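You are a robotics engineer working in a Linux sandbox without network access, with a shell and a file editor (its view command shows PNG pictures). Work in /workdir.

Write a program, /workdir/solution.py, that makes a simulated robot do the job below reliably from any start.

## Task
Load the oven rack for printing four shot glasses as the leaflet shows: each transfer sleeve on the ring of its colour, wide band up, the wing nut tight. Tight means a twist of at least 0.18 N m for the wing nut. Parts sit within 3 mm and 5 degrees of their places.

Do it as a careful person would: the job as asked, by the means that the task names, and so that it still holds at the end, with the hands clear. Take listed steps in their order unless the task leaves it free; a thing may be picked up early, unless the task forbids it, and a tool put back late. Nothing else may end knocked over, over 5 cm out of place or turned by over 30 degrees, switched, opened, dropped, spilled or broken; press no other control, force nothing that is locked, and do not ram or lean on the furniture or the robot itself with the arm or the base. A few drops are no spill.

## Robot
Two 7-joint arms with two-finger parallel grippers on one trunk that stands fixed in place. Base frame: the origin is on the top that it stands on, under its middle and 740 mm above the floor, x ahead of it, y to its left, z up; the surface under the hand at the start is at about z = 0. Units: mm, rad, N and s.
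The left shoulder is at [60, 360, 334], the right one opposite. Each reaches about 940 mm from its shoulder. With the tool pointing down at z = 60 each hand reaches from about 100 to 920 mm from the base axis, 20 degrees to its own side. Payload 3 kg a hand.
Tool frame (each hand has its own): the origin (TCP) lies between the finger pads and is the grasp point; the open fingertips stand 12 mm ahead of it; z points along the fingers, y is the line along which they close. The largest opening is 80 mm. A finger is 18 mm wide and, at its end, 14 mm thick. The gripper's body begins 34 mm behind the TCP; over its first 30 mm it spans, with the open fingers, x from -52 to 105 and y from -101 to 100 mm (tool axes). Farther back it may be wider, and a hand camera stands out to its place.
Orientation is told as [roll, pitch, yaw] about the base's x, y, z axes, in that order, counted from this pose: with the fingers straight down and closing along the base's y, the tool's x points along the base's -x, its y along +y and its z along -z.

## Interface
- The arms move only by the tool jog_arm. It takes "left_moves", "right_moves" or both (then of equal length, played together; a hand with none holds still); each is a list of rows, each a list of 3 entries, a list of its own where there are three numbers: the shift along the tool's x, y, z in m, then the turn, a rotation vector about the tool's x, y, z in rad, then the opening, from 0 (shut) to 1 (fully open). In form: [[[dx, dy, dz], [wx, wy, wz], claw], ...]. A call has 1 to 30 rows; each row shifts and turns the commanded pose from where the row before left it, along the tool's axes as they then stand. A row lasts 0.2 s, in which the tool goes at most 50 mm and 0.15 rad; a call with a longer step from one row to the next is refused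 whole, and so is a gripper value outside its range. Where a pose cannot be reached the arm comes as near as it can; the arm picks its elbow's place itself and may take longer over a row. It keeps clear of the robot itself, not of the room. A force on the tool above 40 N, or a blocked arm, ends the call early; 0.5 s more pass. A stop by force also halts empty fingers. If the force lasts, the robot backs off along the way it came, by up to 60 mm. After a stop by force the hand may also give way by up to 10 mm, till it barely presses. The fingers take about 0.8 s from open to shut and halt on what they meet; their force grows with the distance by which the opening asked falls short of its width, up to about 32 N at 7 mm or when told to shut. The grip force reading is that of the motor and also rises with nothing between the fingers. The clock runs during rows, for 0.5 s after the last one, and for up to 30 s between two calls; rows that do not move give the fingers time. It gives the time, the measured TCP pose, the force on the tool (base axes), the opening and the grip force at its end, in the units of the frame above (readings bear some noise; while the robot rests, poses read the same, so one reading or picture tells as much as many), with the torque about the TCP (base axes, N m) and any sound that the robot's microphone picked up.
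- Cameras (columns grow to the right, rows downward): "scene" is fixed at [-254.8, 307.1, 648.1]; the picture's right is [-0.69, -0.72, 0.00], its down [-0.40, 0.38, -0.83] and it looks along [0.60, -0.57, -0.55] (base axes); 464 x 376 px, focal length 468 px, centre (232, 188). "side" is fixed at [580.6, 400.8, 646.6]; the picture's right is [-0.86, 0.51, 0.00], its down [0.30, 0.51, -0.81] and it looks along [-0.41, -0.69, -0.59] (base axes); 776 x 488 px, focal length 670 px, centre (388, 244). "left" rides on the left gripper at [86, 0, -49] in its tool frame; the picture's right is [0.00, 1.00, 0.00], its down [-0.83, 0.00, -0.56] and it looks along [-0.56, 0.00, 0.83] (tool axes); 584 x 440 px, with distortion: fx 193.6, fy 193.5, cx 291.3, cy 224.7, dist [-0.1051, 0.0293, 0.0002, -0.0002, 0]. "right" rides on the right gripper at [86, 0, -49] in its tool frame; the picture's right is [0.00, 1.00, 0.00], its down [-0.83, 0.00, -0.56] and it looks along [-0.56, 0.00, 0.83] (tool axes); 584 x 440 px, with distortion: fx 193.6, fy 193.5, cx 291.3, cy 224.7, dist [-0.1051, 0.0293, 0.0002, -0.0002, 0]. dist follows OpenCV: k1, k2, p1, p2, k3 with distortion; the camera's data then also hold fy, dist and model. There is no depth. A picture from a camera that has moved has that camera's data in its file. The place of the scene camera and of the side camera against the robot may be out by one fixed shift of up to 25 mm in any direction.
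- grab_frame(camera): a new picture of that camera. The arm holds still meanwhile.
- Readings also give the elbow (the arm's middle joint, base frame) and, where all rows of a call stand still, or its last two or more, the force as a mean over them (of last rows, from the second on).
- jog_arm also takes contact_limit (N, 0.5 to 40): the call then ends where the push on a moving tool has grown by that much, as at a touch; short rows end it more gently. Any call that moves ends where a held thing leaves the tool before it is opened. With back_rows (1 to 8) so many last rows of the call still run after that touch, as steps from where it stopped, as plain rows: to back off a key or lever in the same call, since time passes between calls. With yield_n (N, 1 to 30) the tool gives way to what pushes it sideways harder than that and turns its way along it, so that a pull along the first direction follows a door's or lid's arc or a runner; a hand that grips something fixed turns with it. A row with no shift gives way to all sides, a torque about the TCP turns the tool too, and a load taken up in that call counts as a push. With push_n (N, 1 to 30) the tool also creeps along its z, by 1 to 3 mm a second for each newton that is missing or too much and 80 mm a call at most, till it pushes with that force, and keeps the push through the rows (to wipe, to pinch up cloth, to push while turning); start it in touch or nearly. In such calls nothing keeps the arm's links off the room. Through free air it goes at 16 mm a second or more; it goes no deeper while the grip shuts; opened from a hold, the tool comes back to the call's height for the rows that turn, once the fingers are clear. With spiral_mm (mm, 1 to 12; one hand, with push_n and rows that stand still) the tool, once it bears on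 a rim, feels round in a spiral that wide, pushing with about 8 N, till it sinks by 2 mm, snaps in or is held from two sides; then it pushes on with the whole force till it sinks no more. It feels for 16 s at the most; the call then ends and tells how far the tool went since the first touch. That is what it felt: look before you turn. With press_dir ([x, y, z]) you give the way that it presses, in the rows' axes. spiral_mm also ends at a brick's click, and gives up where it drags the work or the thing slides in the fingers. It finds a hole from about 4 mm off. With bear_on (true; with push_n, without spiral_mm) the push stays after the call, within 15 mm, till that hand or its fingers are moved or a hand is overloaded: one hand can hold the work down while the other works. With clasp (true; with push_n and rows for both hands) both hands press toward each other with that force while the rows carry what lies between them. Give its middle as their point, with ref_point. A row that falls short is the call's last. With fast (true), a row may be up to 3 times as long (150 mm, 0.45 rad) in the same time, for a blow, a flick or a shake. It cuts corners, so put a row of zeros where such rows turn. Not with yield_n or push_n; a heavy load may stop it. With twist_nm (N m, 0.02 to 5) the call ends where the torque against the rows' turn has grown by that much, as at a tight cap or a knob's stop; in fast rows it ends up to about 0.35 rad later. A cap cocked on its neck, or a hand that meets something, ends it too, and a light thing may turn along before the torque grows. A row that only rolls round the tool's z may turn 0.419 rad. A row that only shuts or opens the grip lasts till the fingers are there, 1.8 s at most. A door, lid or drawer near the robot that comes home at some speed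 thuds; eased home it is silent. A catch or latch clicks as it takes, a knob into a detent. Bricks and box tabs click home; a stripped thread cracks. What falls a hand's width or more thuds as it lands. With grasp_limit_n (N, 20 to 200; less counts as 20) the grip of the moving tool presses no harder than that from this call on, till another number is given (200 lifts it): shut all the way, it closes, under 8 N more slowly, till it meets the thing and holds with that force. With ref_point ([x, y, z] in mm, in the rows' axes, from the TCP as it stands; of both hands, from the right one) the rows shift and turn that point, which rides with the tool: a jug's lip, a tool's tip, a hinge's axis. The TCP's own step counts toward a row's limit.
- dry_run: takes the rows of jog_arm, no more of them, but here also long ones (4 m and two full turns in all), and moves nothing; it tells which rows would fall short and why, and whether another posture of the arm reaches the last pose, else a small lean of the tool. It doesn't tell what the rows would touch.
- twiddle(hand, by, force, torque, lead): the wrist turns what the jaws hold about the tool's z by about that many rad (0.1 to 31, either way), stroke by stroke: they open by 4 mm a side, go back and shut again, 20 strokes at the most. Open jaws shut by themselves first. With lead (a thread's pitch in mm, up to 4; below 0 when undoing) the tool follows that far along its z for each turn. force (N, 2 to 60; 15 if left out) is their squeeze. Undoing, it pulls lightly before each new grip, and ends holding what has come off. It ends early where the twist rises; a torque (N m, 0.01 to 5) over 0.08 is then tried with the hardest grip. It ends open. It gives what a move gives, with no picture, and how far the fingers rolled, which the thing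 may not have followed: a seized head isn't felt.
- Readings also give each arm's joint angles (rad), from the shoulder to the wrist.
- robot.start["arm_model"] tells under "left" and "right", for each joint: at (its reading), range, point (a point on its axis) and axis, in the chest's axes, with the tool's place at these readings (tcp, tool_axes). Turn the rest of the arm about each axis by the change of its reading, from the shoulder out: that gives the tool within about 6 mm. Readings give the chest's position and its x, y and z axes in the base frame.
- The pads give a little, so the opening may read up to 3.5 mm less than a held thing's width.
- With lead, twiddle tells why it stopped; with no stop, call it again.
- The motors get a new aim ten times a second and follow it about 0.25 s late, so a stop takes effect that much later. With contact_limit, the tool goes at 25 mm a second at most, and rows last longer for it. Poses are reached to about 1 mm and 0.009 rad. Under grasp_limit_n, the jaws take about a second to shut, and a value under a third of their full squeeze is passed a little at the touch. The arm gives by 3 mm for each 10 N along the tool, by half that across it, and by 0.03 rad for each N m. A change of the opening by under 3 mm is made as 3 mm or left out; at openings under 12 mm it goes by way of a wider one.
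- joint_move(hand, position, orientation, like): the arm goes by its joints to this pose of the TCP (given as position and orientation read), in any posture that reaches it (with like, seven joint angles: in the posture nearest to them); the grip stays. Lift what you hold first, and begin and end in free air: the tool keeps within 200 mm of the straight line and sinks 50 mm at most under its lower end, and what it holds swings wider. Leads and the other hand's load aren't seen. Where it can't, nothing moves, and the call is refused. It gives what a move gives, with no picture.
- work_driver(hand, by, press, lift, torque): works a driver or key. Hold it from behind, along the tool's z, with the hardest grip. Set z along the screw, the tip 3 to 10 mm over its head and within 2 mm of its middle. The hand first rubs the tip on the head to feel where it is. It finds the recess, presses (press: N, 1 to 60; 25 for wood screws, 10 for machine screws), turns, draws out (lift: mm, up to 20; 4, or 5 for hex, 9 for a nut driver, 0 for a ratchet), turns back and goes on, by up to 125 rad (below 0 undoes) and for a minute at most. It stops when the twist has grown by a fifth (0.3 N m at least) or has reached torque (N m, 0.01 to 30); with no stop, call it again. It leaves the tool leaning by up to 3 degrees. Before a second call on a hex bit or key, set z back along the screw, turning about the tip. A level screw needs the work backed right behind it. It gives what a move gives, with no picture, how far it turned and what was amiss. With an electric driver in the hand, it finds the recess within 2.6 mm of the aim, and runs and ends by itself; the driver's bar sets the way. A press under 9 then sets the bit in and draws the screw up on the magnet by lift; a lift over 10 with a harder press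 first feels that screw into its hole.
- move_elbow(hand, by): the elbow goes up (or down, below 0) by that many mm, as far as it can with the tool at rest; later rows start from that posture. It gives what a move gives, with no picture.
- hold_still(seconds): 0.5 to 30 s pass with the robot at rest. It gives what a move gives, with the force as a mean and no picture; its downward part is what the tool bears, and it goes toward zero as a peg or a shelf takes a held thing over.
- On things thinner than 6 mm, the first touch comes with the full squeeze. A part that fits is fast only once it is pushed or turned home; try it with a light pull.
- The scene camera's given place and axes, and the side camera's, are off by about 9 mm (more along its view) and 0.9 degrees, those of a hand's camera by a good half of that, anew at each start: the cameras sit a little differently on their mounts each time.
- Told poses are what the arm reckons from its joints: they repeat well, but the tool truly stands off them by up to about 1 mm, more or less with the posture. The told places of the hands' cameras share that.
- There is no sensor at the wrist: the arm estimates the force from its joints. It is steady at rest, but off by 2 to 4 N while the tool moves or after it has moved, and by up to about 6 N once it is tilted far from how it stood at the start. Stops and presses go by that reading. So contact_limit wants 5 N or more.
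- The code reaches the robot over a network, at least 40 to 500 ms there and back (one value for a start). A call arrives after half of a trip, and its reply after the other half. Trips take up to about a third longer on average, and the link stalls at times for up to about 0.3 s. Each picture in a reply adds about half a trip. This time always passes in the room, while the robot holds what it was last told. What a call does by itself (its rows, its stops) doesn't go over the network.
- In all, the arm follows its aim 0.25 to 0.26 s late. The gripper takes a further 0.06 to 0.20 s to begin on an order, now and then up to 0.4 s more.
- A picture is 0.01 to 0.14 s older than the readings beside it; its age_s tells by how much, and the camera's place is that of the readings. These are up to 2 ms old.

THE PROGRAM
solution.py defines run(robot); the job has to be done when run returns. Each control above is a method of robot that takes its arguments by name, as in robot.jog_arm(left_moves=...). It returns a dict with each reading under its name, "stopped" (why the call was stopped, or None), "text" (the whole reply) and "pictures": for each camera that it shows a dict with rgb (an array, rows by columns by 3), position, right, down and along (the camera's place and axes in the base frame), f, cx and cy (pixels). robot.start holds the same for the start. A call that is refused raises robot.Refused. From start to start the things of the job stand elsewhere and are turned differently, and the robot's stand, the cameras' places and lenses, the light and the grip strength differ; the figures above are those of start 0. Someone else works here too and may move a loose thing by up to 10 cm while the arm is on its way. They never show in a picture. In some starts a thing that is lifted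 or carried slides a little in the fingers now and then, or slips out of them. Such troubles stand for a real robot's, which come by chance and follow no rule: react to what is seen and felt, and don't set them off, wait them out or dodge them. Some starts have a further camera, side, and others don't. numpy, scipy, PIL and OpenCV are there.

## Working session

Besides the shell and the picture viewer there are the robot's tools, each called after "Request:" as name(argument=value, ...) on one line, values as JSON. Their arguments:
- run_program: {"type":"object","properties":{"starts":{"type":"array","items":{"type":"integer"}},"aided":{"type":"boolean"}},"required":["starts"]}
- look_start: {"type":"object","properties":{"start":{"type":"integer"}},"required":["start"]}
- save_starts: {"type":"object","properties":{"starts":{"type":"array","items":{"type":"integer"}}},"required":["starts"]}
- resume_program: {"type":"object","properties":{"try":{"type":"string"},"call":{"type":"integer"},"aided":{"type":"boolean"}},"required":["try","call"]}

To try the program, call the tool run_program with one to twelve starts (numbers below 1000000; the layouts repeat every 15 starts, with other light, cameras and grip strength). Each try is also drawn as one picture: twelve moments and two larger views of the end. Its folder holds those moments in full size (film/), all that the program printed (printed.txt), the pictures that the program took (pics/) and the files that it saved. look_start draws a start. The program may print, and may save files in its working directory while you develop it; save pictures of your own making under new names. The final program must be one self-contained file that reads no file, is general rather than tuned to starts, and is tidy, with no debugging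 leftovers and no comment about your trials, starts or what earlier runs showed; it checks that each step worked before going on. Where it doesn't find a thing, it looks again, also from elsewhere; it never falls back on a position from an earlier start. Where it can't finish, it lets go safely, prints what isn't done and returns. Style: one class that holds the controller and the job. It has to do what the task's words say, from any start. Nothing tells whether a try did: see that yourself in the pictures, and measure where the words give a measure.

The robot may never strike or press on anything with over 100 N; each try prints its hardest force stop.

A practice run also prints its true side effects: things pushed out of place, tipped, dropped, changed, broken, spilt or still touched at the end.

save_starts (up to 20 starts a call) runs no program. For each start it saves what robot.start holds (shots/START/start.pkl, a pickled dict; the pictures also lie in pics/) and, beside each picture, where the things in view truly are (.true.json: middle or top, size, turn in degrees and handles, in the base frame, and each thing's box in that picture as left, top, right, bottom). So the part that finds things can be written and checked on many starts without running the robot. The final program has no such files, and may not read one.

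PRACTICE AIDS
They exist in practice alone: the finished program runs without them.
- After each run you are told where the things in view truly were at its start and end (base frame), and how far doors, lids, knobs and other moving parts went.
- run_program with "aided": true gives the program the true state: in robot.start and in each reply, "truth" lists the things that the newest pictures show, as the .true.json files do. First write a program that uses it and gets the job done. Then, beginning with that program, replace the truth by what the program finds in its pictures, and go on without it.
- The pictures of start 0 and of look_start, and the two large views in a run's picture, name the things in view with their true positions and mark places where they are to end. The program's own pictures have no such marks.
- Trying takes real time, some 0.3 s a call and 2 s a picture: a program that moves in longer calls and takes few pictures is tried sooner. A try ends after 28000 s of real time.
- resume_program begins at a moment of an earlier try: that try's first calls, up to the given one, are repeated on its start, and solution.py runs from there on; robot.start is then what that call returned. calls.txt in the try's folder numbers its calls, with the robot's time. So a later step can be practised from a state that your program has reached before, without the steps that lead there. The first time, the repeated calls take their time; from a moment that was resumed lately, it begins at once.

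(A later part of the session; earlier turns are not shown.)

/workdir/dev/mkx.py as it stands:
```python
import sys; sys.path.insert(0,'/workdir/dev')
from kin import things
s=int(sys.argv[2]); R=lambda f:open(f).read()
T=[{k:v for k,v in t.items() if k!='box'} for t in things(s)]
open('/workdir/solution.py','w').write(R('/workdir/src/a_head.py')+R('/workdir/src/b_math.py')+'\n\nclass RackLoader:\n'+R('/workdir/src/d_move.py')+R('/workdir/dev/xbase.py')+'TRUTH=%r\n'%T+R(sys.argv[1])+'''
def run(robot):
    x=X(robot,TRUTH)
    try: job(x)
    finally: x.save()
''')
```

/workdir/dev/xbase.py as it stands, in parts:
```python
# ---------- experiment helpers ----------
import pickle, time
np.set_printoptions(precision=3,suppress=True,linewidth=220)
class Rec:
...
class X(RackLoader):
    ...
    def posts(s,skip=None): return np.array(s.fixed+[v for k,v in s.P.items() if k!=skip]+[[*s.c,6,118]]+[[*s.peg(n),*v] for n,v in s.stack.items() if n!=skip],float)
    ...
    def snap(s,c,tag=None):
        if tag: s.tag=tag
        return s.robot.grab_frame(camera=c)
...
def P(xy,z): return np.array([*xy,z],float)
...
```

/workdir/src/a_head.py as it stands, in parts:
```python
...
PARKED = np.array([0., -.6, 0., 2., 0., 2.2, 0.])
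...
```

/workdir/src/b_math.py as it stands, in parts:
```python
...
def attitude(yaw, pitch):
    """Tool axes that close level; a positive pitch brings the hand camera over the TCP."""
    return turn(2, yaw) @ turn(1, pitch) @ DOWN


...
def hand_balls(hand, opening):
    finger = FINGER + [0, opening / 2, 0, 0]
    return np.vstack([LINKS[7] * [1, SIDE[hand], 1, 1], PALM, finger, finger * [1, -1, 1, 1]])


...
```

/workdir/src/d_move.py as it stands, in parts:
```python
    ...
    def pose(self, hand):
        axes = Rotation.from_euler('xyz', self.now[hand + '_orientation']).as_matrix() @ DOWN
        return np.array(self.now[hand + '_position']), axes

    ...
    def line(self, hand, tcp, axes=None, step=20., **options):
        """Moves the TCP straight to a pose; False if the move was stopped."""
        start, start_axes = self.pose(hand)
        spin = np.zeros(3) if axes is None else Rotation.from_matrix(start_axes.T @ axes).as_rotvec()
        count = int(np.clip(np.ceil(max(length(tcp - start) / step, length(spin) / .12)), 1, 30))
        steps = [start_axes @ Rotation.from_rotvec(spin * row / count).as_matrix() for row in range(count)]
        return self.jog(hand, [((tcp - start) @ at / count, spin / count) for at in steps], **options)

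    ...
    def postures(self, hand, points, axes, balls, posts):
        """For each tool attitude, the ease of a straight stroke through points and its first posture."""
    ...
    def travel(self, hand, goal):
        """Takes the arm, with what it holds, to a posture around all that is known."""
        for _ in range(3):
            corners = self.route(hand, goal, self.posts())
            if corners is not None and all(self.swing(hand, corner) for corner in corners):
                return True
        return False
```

```bash
cd /workdir; cat > dev/x10.py <<'E'
EYE=np.array([86.,0,-49])
def view(x,eye,yaws,pitch,tag):
    h='right'; ax=attitude(np.radians(yaws),np.radians(pitch)); pts=(np.array(eye,float)-ax@EYE)[:,None]
    e,q=x.postures(h,pts,ax,hand_balls(h,80),x.posts()); k=e.argmax()
    if e[k]<.2: print('SKIP',tag,e[k]); return
    if x.travel(h,q[k]): return x.snap(h,tag)
    print('NOWAY',tag)
def job(x):
    h='right'; x.P={}; x.stack={}; x.wall=-575
    base=[[0,0,60,120]]
    x.posts=lambda skip=None: np.array(base+[[a,b,40,290] for a in (620,680,740) for b in range(-560,0,70)],float)
    x.line('left',x.pose('left')[0]+[0,0,80]); p=x.pose(h)[0]; x.line(h,P(p[:2],max(p[2],340))); x.travel('left',PARKED)
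    for eye,p in (((400,-370,420),20),((290,-450,420),34),((290,-290,420),34),((290,-130,420),34),((400,-210,420),20)):
        o=view(x,eye,[0],p,'high')
        for t in (o or {}).get('truth',[]):
            if 'rack' in t['name']: c=np.array(t['centre'][:2])
    x.wall=-585 if c[1]>-330 else -685
    x.posts=lambda skip=None: np.array(base+[[a,b,40,290] for a in (660,740) for b in range(-560,0,70)]+[[a,b,40,110] for a in range(140,620,70) for b in range(-660,50,70)],float)
    for eye,yaws,p in (((230,-170,280),[30,45,60],34),((420,-200,280),[0],34),((420,-360,280),[0],34),((400,x.wall+160,280),[0],34),((230,x.wall+170,280),[0,-15,15],34)):
        view(x,eye,yaws,p,'low')
    for d,z,yaws,p in (((30,-30),260,[-60,-50,-40],40),((20,0),240,[0],34),((90,0),260,[0],55),((30,30),260,[60,50,40],40),((60,60),270,[110,100,90],34),((170,0),300,[180,170,-170],5),((-20,0),280,[0],25)):
        view(x,[*(c+d),z],yaws,p,'rack')
E
python dev/mkx.py dev/x10.py 0
```

```text
(no output)
```

Request:
run_program(starts=[0,11], aided=true)

```text
start 0: the program ran to its end; ended at 40 s after 37 calls; force stops 0; side effects: none; picture: runs/016_start0/film.png
truly, at the start (base frame, mm): oven rack middle [234.0, -286.0, 59.0], turned -90.0 degrees; white shot glass middle [179.0, -428.0, 40.0], turned -70.0 degrees; sunrise transfer sleeve middle [370.0, -455.0, 37.0], turned -89.0 degrees; silicone wrap middle [223.0, -147.0, 32.0], turned -76.0 degrees; white shot glass middle [292.0, -414.0, 40.0], turned -76.0 degrees; flower transfer sleeve middle [160.0, -494.0, 37.0], turned -84.0 degrees; silicone wrap middle [106.0, -93.0, 32.0], turned -85.0 degrees; white shot glass middle [446.0, -367.0, 40.0], turned -96.0 degrees; mountain transfer sleeve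 middle [464.0, -524.0, 37.0], turned -86.0 degrees; silicone wrap middle [299.0, -148.0, 32.0], turned -80.0 degrees; white shot glass middle [371.0, -392.0, 40.0], turned -81.0 degrees; wave transfer sleeve middle [302.0, -522.0, 37.0], turned -15.0 degrees; silicone wrap middle [275.0, -54.0, 32.0], turned -96.0 degrees; hold-down cross middle [456.0, -108.0, 8.0], turned -102.0 degrees; wing nut middle [369.0, -242.0, 11.0], turned -18.0 degrees; shipping label middle [412.0, 35.0, 75.0], turned -90.0 degrees
truly, at the end (base frame, mm): oven rack middle [234.0, -286.0, 59.0], turned -90.0 degrees; white shot glass middle [179.0, -428.0, 40.0], turned -70.0 degrees; sunrise transfer sleeve middle [370.0, -455.0, 37.0], turned -89.0 degrees; silicone wrap middle [223.0, -147.0, 32.0], turned -76.0 degrees; white shot glass middle [292.0, -414.0, 40.0], turned -76.0 degrees; flower transfer sleeve middle [160.0, -494.0, 37.0], turned -84.0 degrees; silicone wrap middle [106.0, -93.0, 32.0], turned -85.0 degrees; white shot glass middle [446.0, -367.0, 40.0], turned -96.0 degrees; mountain transfer sleeve middle [464.0, -524.0, 37.0], turned -86.0 degrees; silicone wrap middle [299.0, -148.0, 32.0], turned -80.0 degrees; white shot glass middle [371.0, -392.0, 40.0], turned -81.0 degrees; wave transfer sleeve middle [302.0, -522.0, 37.0], turned -15.0 degrees; silicone wrap middle [275.0, -54.0, 32.0], turned -96.0 degrees; hold-down cross middle [456.0, -108.0, 8.0], turned -102.0 degrees; wing nut middle [369.0, -242.0, 11.0], turned -18.0 degrees; leaflet middle [635.0, -269.0, 139.0], turned -88.0 degrees
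[-0.6, 1.5, -0.7] T [-0.2, -0.08, 0.11] w 79.9 0.0 q [-0.32, -0.19, 0.6, 2.17, 0.19, 1.47, 0.19] dq 0.03   
  #13 pic right high [4]
  #14 joint r t15 [267.9, -148.0, 191.7] [0.0, 0.593, 0.522] F [1.2, 0.9, -1.3] T [-0.07, 0.32, 0.13] w 79.9 0.0 q [-0.05, -0.22, 0.78, 2.62, 0.25, 1.29, 0.01] dq 0.02   
  #15 pic right low [5]
  #16 joint r t17 [464.4, -200.3, 191.1] [-0.002, 0.593, 0.002] F [1.2, 1.7, -1.2] T [-0.37, 0.21, 0.1] w 79.9 0.1 q [-0.24, 0.23, 0.56, 2.17, 0.07, 1.34, 0.31] dq 0.03   
  #17 pic right low [6]
  #18 joint r t19 [464.1, -360.5, 191.2] [0.004, 0.592, 0.002] F [2.2, 1.9, -0.9] T [-0.22, 0.16, 0.06] w 79.9 0.1 q [-0.8, 0.19, 0.81, 2.25, -0.12, 1.35, 0.1] dq 0.03   
  #19 pic right low [7]
  #20 joint r t20 [444.2, -424.9, 191.2] [0.004, 0.592, 0.002] F [0.3, 1.3, -1.4] T [-0.2, 0.04, 0.03] w 79.9 0.1 q [-1.04, 0.15, 0.92, 2.31, -0.18, 1.34, -0.0] dq 0.00   
  #21 pic right low [8]
  #22 joint r t22 [272.5, -426.2, 191.9] [0.003, 0.597, -0.257] F [0.8, 2.3, 1.2] T [-0.16, -0.03, 0.23] w 79.9 0.1 q [-1.26, -0.68, 1.05, 2.81, 0.45, 1.4, -0.48] dq 0.02   
  #23 pic right low [9]
  #24 joint r t24 [290.6, -337.2, 167.1] [0.0, 0.696, -0.695] F [0.1, 1.9, 0.1] T [-0.24, 0.15, 0.13] w 79.9 0.0 q [-1.23, -0.57, 1.15, 2.8, 0.74, 1.46, -0.06] dq 0.06   
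  #25 pic right rack [10]
  #26 joint r t25 [298.5, -286.1, 151.0] [0.002, 0.599, 0.009] F [-0.3, 1.4, -0.2] T [-0.38, 0.06, 0.17] w 79.9 0.0 q [-0.97, -0.52, 1.28, 2.76, 0.58, 1.29, -0.28] dq 0.04   
  #27 pic right rack [11]
  #28 joint r t27 [333.3, -285.9, 161.8] [0.0, 0.962, -0.002] F [-0.3, 2.8, -1.0] T [-0.46, 0.14, 0.23] w 79.9 0.1 q [-1.61, -0.67, 1.79, 2.4, 0.53, 1.71, -0.38] dq 0.02   
  #29 pic right rack [12]
  #30 joint r t29 [290.4, -234.1, 167.2] [0.0, 0.695, 0.698] F [0.1, 1.7, 0.0] T [-0.16, 0.0, 0.18] w 79.9 0.0 q [-0.8, -0.62, 1.43, 2.66, 0.41, 1.37, -0.57] dq 0.04   
  #31 pic right rack [13]
  #32 joint r t31 [294.4, -181.8, 181.6] [0.002, 0.592, 1.571] F [-0.3, -0.5, 0.6] T [0.04, -0.02, -0.03] w 79.9 0.0 q [-0.3, -0.63, 1.26, 2.76, 0.2, 1.07, -0.96] dq 0.05   
  #33 pic right rack [14]
  #34 joint r t35 [324.2, -271.8, 243.6] [0.002, 0.086, 2.965] F [0.4, -1.2, 0.3] T [0.15, 0.15, 0.13] w 79.9 0.1 q [-0.55, -1.32, 1.0, 2.97, 0.99, 1.33, -3.36] dq 0.06   
  #35 pic right rack [15]
  #36 joint r t40 [271.5, -286.2, 199.4] [0.0, 0.436, 0.0] F [0.4, 1.8, -0.3] T [-0.21, -0.04, 0.25] w 79.9 0.1 q [-0.61, -0.85, 0.96, 2.89, 0.66, 1.42, -0.32] dq 0.02   
  #37 pic right rack [16]

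start 11: the program ran to its end; ended at 41 s after 35 calls; force stops 0; side effects: none; picture: runs/016_start11/film.png
truly, at the start (base frame, mm): oven rack middle [293.0, -384.0, 59.0], turned -89.0 degrees; white shot glass middle [130.0, -490.0, 40.0], turned -101.0 degrees; sunrise transfer sleeve middle [366.0, -599.0, 37.0], turned -89.0 degrees; silicone wrap middle [150.0, -267.0, 32.0], turned -106.0 degrees; white shot glass middle [248.0, -513.0, 40.0], turned -80.0 degrees; silicone wrap middle [234.0, -191.0, 32.0], turned -78.0 degrees; white shot glass middle [341.0, -525.0, 40.0], turned -89.0 degrees; mountain transfer sleeve middle [443.0, -622.0, 37.0], turned -67.0 degrees; silicone wrap middle [305.0, -248.0, 32.0], turned -90.0 degrees; white shot glass middle [430.0, -510.0, 40.0], turned -112.0 degrees; wave transfer sleeve middle [291.0, -603.0, 37.0], turned -37.0 degrees; silicone wrap middle [322.0, -174.0, 32.0], turned -85.0 degrees; hold-down cross middle [424.0, -225.0, 8.0], turned -87.0 degrees; wing nut middle [443.0, -449.0, 11.0], turned -36.0 degrees; leaflet middle [585.0, -441.0, 139.0], turned -90.0 degrees; shipping label middle [412.0, -65.0, 75.0], turned -90.0 degrees
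truly, at the end (base frame, mm): oven rack middle [293.0, -384.0, 59.0], turned -89.0 degrees; white shot glass middle [130.0, -490.0, 40.0], turned -101.0 degrees; sunrise transfer sleeve middle [366.0, -599.0, 37.0], turned -89.0 degrees; silicone wrap middle [150.0, -267.0, 32.0], turned -106.0 degrees; white shot glass middle [248.0, -513.0, 40.0], turned -80.0 degrees; flower transfer sleeve middle [100.0, -583.0, 37.0], turned -84.0 degrees; silicone wrap middle [234.0, -191.0, 32.0], turned -78.0 degrees; white shot glass middle [341.0, -525.0, 40.0], turned -89.0 degrees; mountain transfer sleeve middle [443.0, -622.0, 37.0], turned -67.0 degrees; silicone wrap middle [305.0, -248.0, 32.0], turned -90.0 degrees; white shot glass middle [430.0, -510.0, 40.0], turned -112.0 degrees; wave transfer sleeve middle [291.0, -603.0, 37.0], turned -37.0 degrees; silicone wrap middle [322.0, -174.0, 32.0], turned -85.0 degrees; hold-down cross middle [424.0, -225.0, 8.0], turned -87.0 degrees; wing nut middle [443.0, -449.0, 11.0], turned -36.0 degrees; leaflet middle [585.0, -441.0, 139.0], turned -90.0 degrees
9 0.1 q [0.23, -0.26, 0.28, 2.33, 0.34, 1.61, 0.41] dq 0.01   
  #11 pic right high [3]
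  #12 joint r t14 [464.4, -210.0, 344.1] [-0.002, 0.352, 0.003] F [-1.9, 0.1, 1.4] T [-0.08, -0.26, -0.07] w 79.9 0.0 q [0.48, -0.15, -0.17, 2.17, 0.08, 1.46, 0.3] dq 0.02   
  #13 pic right high [4]
  #14 joint r t15 [268.1, -148.3, 191.1] [-0.003, 0.593, 0.522] F [-3.0, 0.3, 2.5] T [0.14, -0.49, -0.02] w 79.9 0.1 q [0.5, -0.16, 0.22, 2.62, 0.15, 1.27, 0.1] dq 0.01   
  #15 pic right low [5]
  #16 joint r t17 [464.4, -200.2, 190.8] [0.0, 0.597, 0.004] F [-3.1, -0.3, 2.6] T [-0.01, -0.36, -0.03] w 79.9 0.0 q [0.39, 0.2, -0.08, 2.17, 0.18, 1.36, 0.2] dq 0.02   
  #17 pic right low [6]
  #18 joint r t20 [463.9, -359.8, 191.2] [0.003, 0.595, 0.002] F [-1.2, 1.5, 2.2] T [-0.19, -0.19, 0.0] w 79.9 0.0 q [-0.01, 0.14, 0.0, 2.25, 0.0, 1.35, -0.0] dq 0.01   
  #19 pic right low [7]
  #20 joint r t22 [444.9, -525.2, 191.1] [0.003, 0.595, 0.002] F [-1.8, 0.9, 1.3] T [-0.07, -0.2, -0.06] w 79.9 0.1 q [0.2, 0.18, -0.54, 2.23, -0.1, 1.32, -0.3] dq 0.01   
  #21 pic right low [8]
  #22 joint r t25 [272.3, -526.2, 191.3] [-0.001, 0.59, -0.265] F [-0.6, 0.2, 1.8] T [0.02, -0.16, -0.02] w 79.9 0.1 q [-0.14, -0.27, -0.43, 2.72, -0.27, 1.27, -0.1] dq 0.01   
  #23 pic right low [9]
  #24 joint r t27 [348.7, -436.5, 166.9] [0.002, 0.698, -0.696] F [-0.5, 0.7, -0.3] T [-0.16, 0.0, -0.12] w 79.9 0.0 q [-0.02, -0.04, -0.36, 2.58, 0.2, 1.27, 0.19] dq 0.17   
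  #25 pic right rack [10]
  #26 joint r t29 [356.7, -384.6, 151.4] [0.002, 0.594, 0.007] F [-3.9, -0.2, 0.6] T [0.11, -0.39, -0.08] w 79.9 0.1 q [0.59, -0.06, -0.66, 2.63, -0.08, 1.15, -0.01] dq 0.07   
  #27 pic right rack [11]
SKIP rack -0.582955304216912
  #28 joint r t31 [348.7, -332.0, 167.7] [0.002, 0.695, 0.7] F [-3.9, -0.6, 0.6] T [0.19, -0.45, 0.03] w 79.9 0.1 q [0.93, -0.1, -0.67, 2.63, -0.34, 1.26, -0.2] dq 0.03   
  #29 pic right rack [12]
  #30 joint r t32 [352.4, -280.6, 181.2] [0.0, 0.595, 1.57] F [-2.1, -0.2, -0.2] T [0.15, -0.3, -0.04] w 79.9 0.1 q [1.08, -0.34, -0.58, 2.8, -0.77, 1.13, -0.5] dq 0.01   
  #31 pic right rack [13]
  #32 joint r t36 [382.5, -370.3, 243.9] [-0.003, 0.087, 2.964] F [-1.1, 1.7, -0.7] T [-0.08, -0.14, -0.1] w 79.9 0.0 q [0.74, -0.89, -0.85, 2.89, -0.79, 1.0, -2.41] dq 0.02   
  #33 pic right rack [14]
  #34 joint r t40 [329.6, -384.4, 199.5] [0.002, 0.436, -0.003] F [-1.4, 0.4, 1.8] T [0.07, -0.1, 0.06] w 79.9 0.1 q [0.38, -0.41, -0.47, 2.79, -0.2, 1.18, 0.1] dq 0.00   
  #35 pic right rack [15]
```

```bash
cd /workdir; python - <<'E'
s=open('dev/xbase.py').read()
s=s.replace("import pickle, time\n","import pickle, time, builtins\nTRACE=open('trace.txt','w') if __name__!='off' else None\ndef print(*a,**k): builtins.print(*a,**k,file=TRACE,flush=True)\n")
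open('dev/xbase.py','w').write(s)
E
python dev/mkx.py dev/x10.py 0
```

```text
(no output)
```

Request:
run_program(starts=[1,2,3,4,5,6,7], aided=true)

```text
start 1: the program ran to its end; ended at 51 s after 37 calls; force stops 0; side effects: none; picture: runs/017_start1/film.png
truly, at the start (base frame, mm): oven rack middle [291.0, -398.0, 59.0], turned -94.0 degrees; white shot glass middle [159.0, -516.0, 40.0], turned -101.0 degrees; sunrise transfer sleeve middle [362.0, -618.0, 37.0], turned -89.0 degrees; silicone wrap middle [179.0, -243.0, 32.0], turned -71.0 degrees; white shot glass middle [236.0, -532.0, 40.0], turned -91.0 degrees; silicone wrap middle [209.0, -144.0, 32.0], turned -96.0 degrees; white shot glass middle [436.0, -427.0, 40.0], turned -63.0 degrees; mountain transfer sleeve middle [437.0, -595.0, 37.0], turned -39.0 degrees; silicone wrap middle [299.0, -257.0, 32.0], turned -101.0 degrees; white shot glass middle [454.0, -502.0, 40.0], turned -60.0 degrees; wave transfer sleeve middle [303.0, -536.0, 37.0], turned -28.0 degrees; silicone wrap middle [289.0, -176.0, 32.0], turned -61.0 degrees; hold-down cross middle [426.0, -220.0, 8.0], turned -96.0 degrees; wing nut middle [439.0, -345.0, 11.0], turned 4.0 degrees; leaflet middle [601.0, -415.0, 139.0], turned -92.0 degrees; shipping label middle [412.0, -65.0, 75.0], turned -90.0 degrees
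truly, at the end (base frame, mm): oven rack middle [291.0, -398.0, 59.0], turned -94.0 degrees; white shot glass middle [159.0, -516.0, 40.0], turned -101.0 degrees; sunrise transfer sleeve middle [362.0, -618.0, 37.0], turned -89.0 degrees; silicone wrap middle [179.0, -243.0, 32.0], turned -71.0 degrees; white shot glass middle [236.0, -532.0, 40.0], turned -91.0 degrees; flower transfer sleeve middle [109.0, -588.0, 37.0], turned -101.0 degrees; silicone wrap middle [209.0, -144.0, 32.0], turned -96.0 degrees; white shot glass middle [436.0, -427.0, 40.0], turned -63.0 degrees; mountain transfer sleeve middle [437.0, -595.0, 37.0], turned -39.0 degrees; silicone wrap middle [299.0, -257.0, 32.0], turned -101.0 degrees; white shot glass middle [454.0, -502.0, 40.0], turned -60.0 degrees; wave transfer sleeve middle [303.0, -536.0, 37.0], turned -28.0 degrees; silicone wrap middle [289.0, -176.0, 32.0], turned -61.0 degrees; hold-down cross middle [426.0, -220.0, 8.0], turned -96.0 degrees; wing nut middle [439.0, -345.0, 11.0], turned 4.0 degrees; leaflet middle [601.0, -415.0, 139.0], turned -92.0 degrees

start 2: the program crashed; ended at 0 s after 1 calls; force stops 0; side effects: none; picture: runs/017_start2/film.png
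truly, at the start (base frame, mm): oven rack middle [239.0, -287.0, 59.0], turned -90.0 degrees; white shot glass middle [177.0, -419.0, 40.0], turned -105.0 degrees; sunrise transfer sleeve middle [303.0, -422.0, 37.0], turned -103.0 degrees; silicone wrap middle [237.0, -137.0, 32.0], turned -86.0 degrees; white shot glass middle [381.0, -329.0, 40.0], turned -99.0 degrees; flower transfer sleeve middle [218.0, -494.0, 37.0], turned -66.0 degrees; silicone wrap middle [101.0, -93.0, 32.0], turned -77.0 degrees; white shot glass middle [460.0, -367.0, 40.0], turned -110.0 degrees; mountain transfer sleeve middle [429.0, -486.0, 37.0], turned -58.0 degrees; silicone wrap middle [314.0, -138.0, 32.0], turned -77.0 degrees; white shot glass middle [371.0, -405.0, 40.0], turned -124.0 degrees; wave transfer sleeve middle [315.0, -494.0, 37.0], turned -20.0 degrees; silicone wrap middle [235.0, -46.0, 32.0], turned -90.0 degrees; hold-down cross middle [431.0, -116.0, 8.0], turned -93.0 degrees; wing nut middle [445.0, -304.0, 11.0], turned -2.0 degrees; leaflet middle [608.0, -245.0, 139.0], turned -92.0 degrees
truly, at the end (base frame, mm): oven rack middle [239.0, -287.0, 59.0], turned -90.0 degrees; white shot glass middle [177.0, -419.0, 40.0], turned -105.0 degrees; sunrise transfer sleeve middle [303.0, -422.0, 37.0], turned -103.0 degrees; silicone wrap middle [237.0, -137.0, 32.0], turned -86.0 degrees; white shot glass middle [381.0, -329.0, 40.0], turned -99.0 degrees; flower transfer sleeve middle [218.0, -494.0, 37.0], turned -66.0 degrees; silicone wrap middle [101.0, -93.0, 32.0], turned -77.0 degrees; white shot glass middle [460.0, -367.0, 40.0], turned -110.0 degrees; mountain transfer sleeve middle [429.0, -486.0, 37.0], turned -58.0 degrees; silicone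 wrap middle [314.0, -138.0, 32.0], turned -77.0 degrees; white shot glass middle [371.0, -405.0, 40.0], turned -124.0 degrees; wave transfer sleeve middle [315.0, -494.0, 37.0], turned -20.0 degrees; silicone wrap middle [235.0, -46.0, 32.0], turned -90.0 degrees; hold-down cross middle [431.0, -116.0, 8.0], turned -93.0 degrees; wing nut middle [445.0, -304.0, 11.0], turned -2.0 degrees; leaflet middle [608.0, -245.0, 139.0], turned -92.0 degrees
Traceback (most recent call last):
  File "solution.py", line 365, in run
    try: job(x)
         ~~~^^^
  File "solution.py", line 351, in job
    x.line('left',x.pose('left')[0]+[0,0,80]); p=x.pose(h)[0]; x.line(h,P(p[:2],max(p[2],340))); x.travel('left',PARKED)
    ~~~~~~^^^^^^^^^^^^^^^^^^^^^^^^^^^^^^^^^^^
  File "solution.py", line 174, in line
    return self.jog(hand, [((tcp - start) @ at / count, spin / count) for at in steps], **options)
           ~~~~~~~~^^^^^^^^^^^^^^^^^^^^^^^^^^^^^^^^^^^^^^^^^^^^^^^^^^^^^^^^^^^^^^^^^^^^^^^^^^^^^^^
  File "solution.py", line 165, in jog
    self.now = self.robot.jog_arm(**{hand + '_moves': rows}, **options)
               ~~~~~~~~~~~~~~~~~~^^^^^^^^^^^^^^^^^^^^^^^^^^^^^^^^^^^^^^
  File "solution.py", line 289, in f
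    try: o=getattr(s.r,name)(**k)
           ~~~~~~~~~~~~~~~~~^^^^^
Refused: 1.0025 is not a number from 0 to 1

start 3: the program ran to its end; ended at 50 s after 43 calls; force stops 0; side effects: none; picture: runs/017_start3/film.png
truly, at the start (base frame, mm): oven rack middle [261.0, -397.0, 59.0], turned -90.0 degrees; white shot glass middle [131.0, -512.0, 40.0], turned -127.0 degrees; sunrise transfer sleeve middle [359.0, -591.0, 37.0], turned -79.0 degrees; silicone wrap middle [229.0, -237.0, 32.0], turned -90.0 degrees; white shot glass middle [383.0, -430.0, 40.0], turned -91.0 degrees; flower transfer sleeve middle [209.0, -601.0, 37.0], turned -93.0 degrees; silicone wrap middle [117.0, -171.0, 32.0], turned -60.0 degrees; white shot glass middle [466.0, -409.0, 40.0], turned -71.0 degrees; mountain transfer sleeve middle [452.0, -551.0, 37.0], turned -60.0 degrees; silicone wrap middle [317.0, -263.0, 32.0], turned -82.0 degrees; white shot glass middle [450.0, -477.0, 40.0], turned -73.0 degrees; wave transfer sleeve middle [277.0, -615.0, 37.0], turned -49.0 degrees; silicone wrap middle [287.0, -151.0, 32.0], turned -73.0 degrees; hold-down cross middle [435.0, -229.0, 8.0], turned -83.0 degrees; wing nut middle [451.0, -331.0, 11.0], turned -10.0 degrees; shipping label middle [412.0, -65.0, 75.0], turned -90.0 degrees
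truly, at the end (base frame, mm): oven rack middle [261.0, -397.0, 59.0], turned -90.0 degrees; white shot glass middle [131.0, -512.0, 40.0], turned -127.0 degrees; sunrise transfer sleeve middle [359.0, -591.0, 37.0], turned -79.0 degrees; silicone wrap middle [229.0, -237.0, 32.0], turned -90.0 degrees; white shot glass middle [383.0, -430.0, 40.0], turned -91.0 degrees; flower transfer sleeve middle [209.0, -601.0, 37.0], turned -93.0 degrees; silicone wrap middle [117.0, -171.0, 32.0], turned -60.0 degrees; white shot glass middle [466.0, -409.0, 40.0], turned -71.0 degrees; mountain transfer sleeve middle [452.0, -551.0, 37.0], turned -60.0 degrees; silicone wrap middle [317.0, -263.0, 32.0], turned -82.0 degrees; white shot glass middle [450.0, -477.0, 40.0], turned -73.0 degrees; wave transfer sleeve middle [277.0, -615.0, 37.0], turned -49.0 degrees; silicone wrap middle [287.0, -151.0, 32.0], turned -73.0 degrees; hold-down cross middle [435.0, -229.0, 8.0], turned -83.0 degrees; wing nut middle [451.0, -331.0, 11.0], turned -10.0 degrees; leaflet middle [604.0, -344.0, 139.0], turned -88.0 degrees

start 4: the program ran to its end; ended at 42 s after 38 calls; force stops 0; side effects: none; picture: runs/017_start4/film.png
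truly, at the start (base frame, mm): oven rack middle [269.0, -400.0, 59.0], turned -92.0 degrees; white shot glass middle [128.0, -497.0, 40.0], turned -79.0 degrees; sunrise transfer sleeve middle [359.0, -607.0, 37.0], turned -94.0 degrees; silicone wrap middle [179.0, -263.0, 32.0], turned -100.0 degrees; white shot glass middle [286.0, -529.0, 40.0], turned -88.0 degrees; flower transfer sleeve middle [182.0, -627.0, 37.0], turned -102.0 degrees; silicone wrap middle [157.0, -143.0, 32.0], turned -91.0 degrees; white shot glass middle [407.0, -419.0, 40.0], turned -115.0 degrees; mountain transfer sleeve middle [449.0, -632.0, 37.0], turned -52.0 degrees; silicone wrap middle [277.0, -240.0, 32.0], turned -84.0 degrees; white shot glass middle [423.0, -515.0, 40.0], turned -64.0 degrees; wave transfer sleeve middle [347.0, -531.0, 37.0], turned -15.0 degrees; silicone wrap middle [268.0, -150.0, 32.0], turned -83.0 degrees; hold-down cross middle [422.0, -206.0, 8.0], turned -87.0 degrees; wing nut middle [445.0, -322.0, 11.0], turned -28.0 degrees; shipping label middle [412.0, -65.0, 75.0], turned -90.0 degrees
truly, at the end (base frame, mm): oven rack middle [269.0, -400.0, 59.0], turned -92.0 degrees; white shot glass middle [128.0, -497.0, 40.0], turned -79.0 degrees; sunrise transfer sleeve middle [359.0, -607.0, 37.0], turned -94.0 degrees; silicone wrap middle [179.0, -263.0, 32.0], turned -100.0 degrees; white shot glass middle [286.0, -529.0, 40.0], turned -88.0 degrees; flower transfer sleeve middle [182.0, -627.0, 37.0], turned -102.0 degrees; silicone wrap middle [157.0, -143.0, 32.0], turned -91.0 degrees; white shot glass middle [407.0, -419.0, 40.0], turned -115.0 degrees; mountain transfer sleeve middle [449.0, -632.0, 37.0], turned -52.0 degrees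; silicone wrap middle [277.0, -240.0, 32.0], turned -84.0 degrees; white shot glass middle [423.0, -515.0, 40.0], turned -64.0 degrees; wave transfer sleeve middle [347.0, -531.0, 37.0], turned -15.0 degrees; silicone wrap middle [268.0, -150.0, 32.0], turned -83.0 degrees; hold-down cross middle [422.0, -206.0, 8.0], turned -87.0 degrees; wing nut middle [445.0, -322.0, 11.0], turned -28.0 degrees; leaflet middle [590.0, -362.0, 139.0], turned -92.0 degrees

start 5: the program ran to its end; ended at 58 s after 45 calls; force stops 0; side effects: pressed on wallx- with the arm or base; picture: runs/017_start5/film.png
truly, at the start (base frame, mm): oven rack middle [245.0, -390.0, 59.0], turned -93.0 degrees; sunrise transfer sleeve middle [363.0, -638.0, 37.0], turned -83.0 degrees; silicone wrap middle [220.0, -243.0, 32.0], turned -114.0 degrees; white shot glass middle [290.0, -532.0, 40.0], turned -94.0 degrees; silicone wrap middle [169.0, -147.0, 32.0], turned -106.0 degrees; white shot glass middle [403.0, -463.0, 40.0], turned -78.0 degrees; mountain transfer sleeve middle [448.0, -568.0, 37.0], turned -65.0 degrees; silicone wrap middle [313.0, -253.0, 32.0], turned -97.0 degrees; white shot glass middle [377.0, -529.0, 40.0], turned -105.0 degrees; wave transfer sleeve middle [279.0, -599.0, 37.0], turned -47.0 degrees; silicone wrap middle [298.0, -154.0, 32.0], turned -82.0 degrees; hold-down cross middle [425.0, -210.0, 8.0], turned -84.0 degrees; wing nut middle [459.0, -346.0, 11.0], turned -53.0 degrees; shipping label middle [412.0, -65.0, 75.0], turned -90.0 degrees; leaflet middle [608.0, -396.0, 139.0], turned -93.0 degrees; label feeder middle [438.0, -65.0, 38.0], turned -90.0 degrees
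truly, at the end (base frame, mm): oven rack middle [245.0, -390.0, 59.0], turned -93.0 degrees; white shot glass middle [208.0, -525.0, 40.0], turned -97.0 degrees; sunrise transfer sleeve middle [363.0, -638.0, 37.0], turned -83.0 degrees; silicone wrap middle [220.0, -243.0, 32.0], turned -114.0 degrees; white shot glass middle [290.0, -532.0, 40.0], turned -94.0 degrees; flower transfer sleeve middle [171.0, -632.0, 37.0], turned -51.0 degrees; silicone wrap middle [169.0, -147.0, 32.0], turned -106.0 degrees; white shot glass middle [403.0, -463.0, 40.0], turned -78.0 degrees; mountain transfer sleeve middle [448.0, -568.0, 37.0], turned -65.0 degrees; silicone wrap middle [313.0, -253.0, 32.0], turned -97.0 degrees; white shot glass middle [377.0, -529.0, 40.0], turned -105.0 degrees; wave transfer sleeve middle [279.0, -599.0, 37.0], turned -47.0 degrees; silicone wrap middle [298.0, -154.0, 32.0], turned -82.0 degrees; hold-down cross middle [425.0, -210.0, 8.0], turned -84.0 degrees; wing nut middle [459.0, -346.0, 11.0], turned -53.0 degrees; leaflet middle [608.0, -396.0, 139.0], turned -93.0 degrees

start 6: the program ran to its end; ended at 37 s after 36 calls; force stops 0; side effects: none; picture: runs/017_start6/film.png
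truly, at the start (base frame, mm): oven rack middle [237.0, -397.0, 59.0], turned -85.0 degrees; white shot glass middle [224.0, -534.0, 40.0], turned -97.0 degrees; sunrise transfer sleeve middle [365.0, -624.0, 37.0], turned -108.0 degrees; silicone wrap middle [176.0, -252.0, 32.0], turned -97.0 degrees; white shot glass middle [294.0, -531.0, 40.0], turned -83.0 degrees; silicone wrap middle [234.0, -159.0, 32.0], turned -95.0 degrees; white shot glass middle [403.0, -406.0, 40.0], turned -85.0 degrees; mountain transfer sleeve middle [450.0, -617.0, 37.0], turned -38.0 degrees; silicone wrap middle [266.0, -240.0, 32.0], turned -107.0 degrees; white shot glass middle [394.0, -498.0, 40.0], turned -88.0 degrees; wave transfer sleeve middle [260.0, -609.0, 37.0], turned -50.0 degrees; silicone wrap middle [305.0, -165.0, 32.0], turned -90.0 degrees; hold-down cross middle [414.0, -226.0, 8.0], turned -96.0 degrees; wing nut middle [445.0, -345.0, 11.0], turned -17.0 degrees; leaflet middle [595.0, -361.0, 139.0], turned -87.0 degrees; shipping label middle [412.0, -65.0, 75.0], turned -90.0 degrees
truly, at the end (base frame, mm): oven rack middle [237.0, -397.0, 59.0], turned -85.0 degrees; white shot glass middle [224.0, -534.0, 40.0], turned -97.0 degrees; sunrise transfer sleeve middle [365.0, -624.0, 37.0], turned -108.0 degrees; silicone wrap middle [176.0, -252.0, 32.0], turned -97.0 degrees; white shot glass middle [294.0, -531.0, 40.0], turned -83.0 degrees; flower transfer sleeve middle [156.0, -561.0, 37.0], turned -49.0 degrees; silicone wrap middle [234.0, -159.0, 32.0], turned -95.0 degrees; white shot glass middle [403.0, -406.0, 40.0], turned -85.0 degrees; mountain transfer sleeve middle [450.0, -617.0, 37.0], turned -38.0 degrees; silicone wrap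 middle [266.0, -240.0, 32.0], turned -107.0 degrees; white shot glass middle [394.0, -498.0, 40.0], turned -88.0 degrees; wave transfer sleeve middle [260.0, -609.0, 37.0], turned -50.0 degrees; silicone wrap middle [305.0, -165.0, 32.0], turned -90.0 degrees; hold-down cross middle [414.0, -226.0, 8.0], turned -96.0 degrees; wing nut middle [445.0, -345.0, 11.0], turned -17.0 degrees; leaflet middle [595.0, -361.0, 139.0], turned -87.0 degrees

start 7: the program ran to its end; ended at 49 s after 37 calls; force stops 0; side effects: none; picture: runs/017_start7/film.png
truly, at the start (base frame, mm): oven rack middle [255.0, -291.0, 59.0], turned -81.0 degrees; white shot glass middle [211.0, -423.0, 40.0], turned -88.0 degrees; sunrise transfer sleeve middle [434.0, -406.0, 37.0], turned -114.0 degrees; silicone wrap middle [104.0, -204.0, 32.0], turned -76.0 degrees; white shot glass middle [290.0, -426.0, 40.0], turned -90.0 degrees; flower transfer sleeve middle [181.0, -501.0, 37.0], turned -49.0 degrees; silicone wrap middle [118.0, -63.0, 32.0], turned -85.0 degrees; white shot glass middle [441.0, -341.0, 40.0], turned -79.0 degrees; mountain transfer sleeve middle [371.0, -494.0, 37.0], turned -80.0 degrees; silicone wrap middle [346.0, -138.0, 32.0], turned -78.0 degrees; white shot glass middle [509.0, -333.0, 40.0], turned -90.0 degrees; wave transfer sleeve middle [265.0, -536.0, 37.0], turned -31.0 degrees; silicone wrap middle [250.0, -89.0, 32.0], turned -108.0 degrees; hold-down cross middle [461.0, -130.0, 8.0], turned -85.0 degrees; wing nut middle [424.0, -261.0, 11.0], turned -49.0 degrees; leaflet middle [628.0, -232.0, 139.0], turned -90.0 degrees
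truly, at the end (base frame, mm): oven rack middle [255.0, -291.0, 59.0], turned -81.0 degrees; white shot glass middle [211.0, -423.0, 40.0], turned -88.0 degrees; sunrise transfer sleeve middle [434.0, -406.0, 37.0], turned -114.0 degrees; silicone wrap middle [104.0, -204.0, 32.0], turned -76.0 degrees; white shot glass middle [290.0, -426.0, 40.0], turned -90.0 degrees; flower transfer sleeve middle [181.0, -501.0, 37.0], turned -49.0 degrees; silicone wrap middle [118.0, -63.0, 32.0], turned -85.0 degrees; white shot glass middle [441.0, -341.0, 40.0], turned -79.0 degrees; mountain transfer sleeve middle [371.0, -494.0, 37.0], turned -80.0 degrees; silicone wrap middle [346.0, -138.0, 32.0], turned -78.0 degrees; white shot glass middle [509.0, -333.0, 40.0], turned -90.0 degrees; wave transfer sleeve middle [265.0, -536.0, 37.0], turned -31.0 degrees; silicone wrap middle [250.0, -89.0, 32.0], turned -108.0 degrees; hold-down cross middle [461.0, -130.0, 8.0], turned -85.0 degrees; wing nut middle [424.0, -261.0, 11.0], turned -49.0 degrees; leaflet middle [628.0, -232.0, 139.0], turned -90.0 degrees
```

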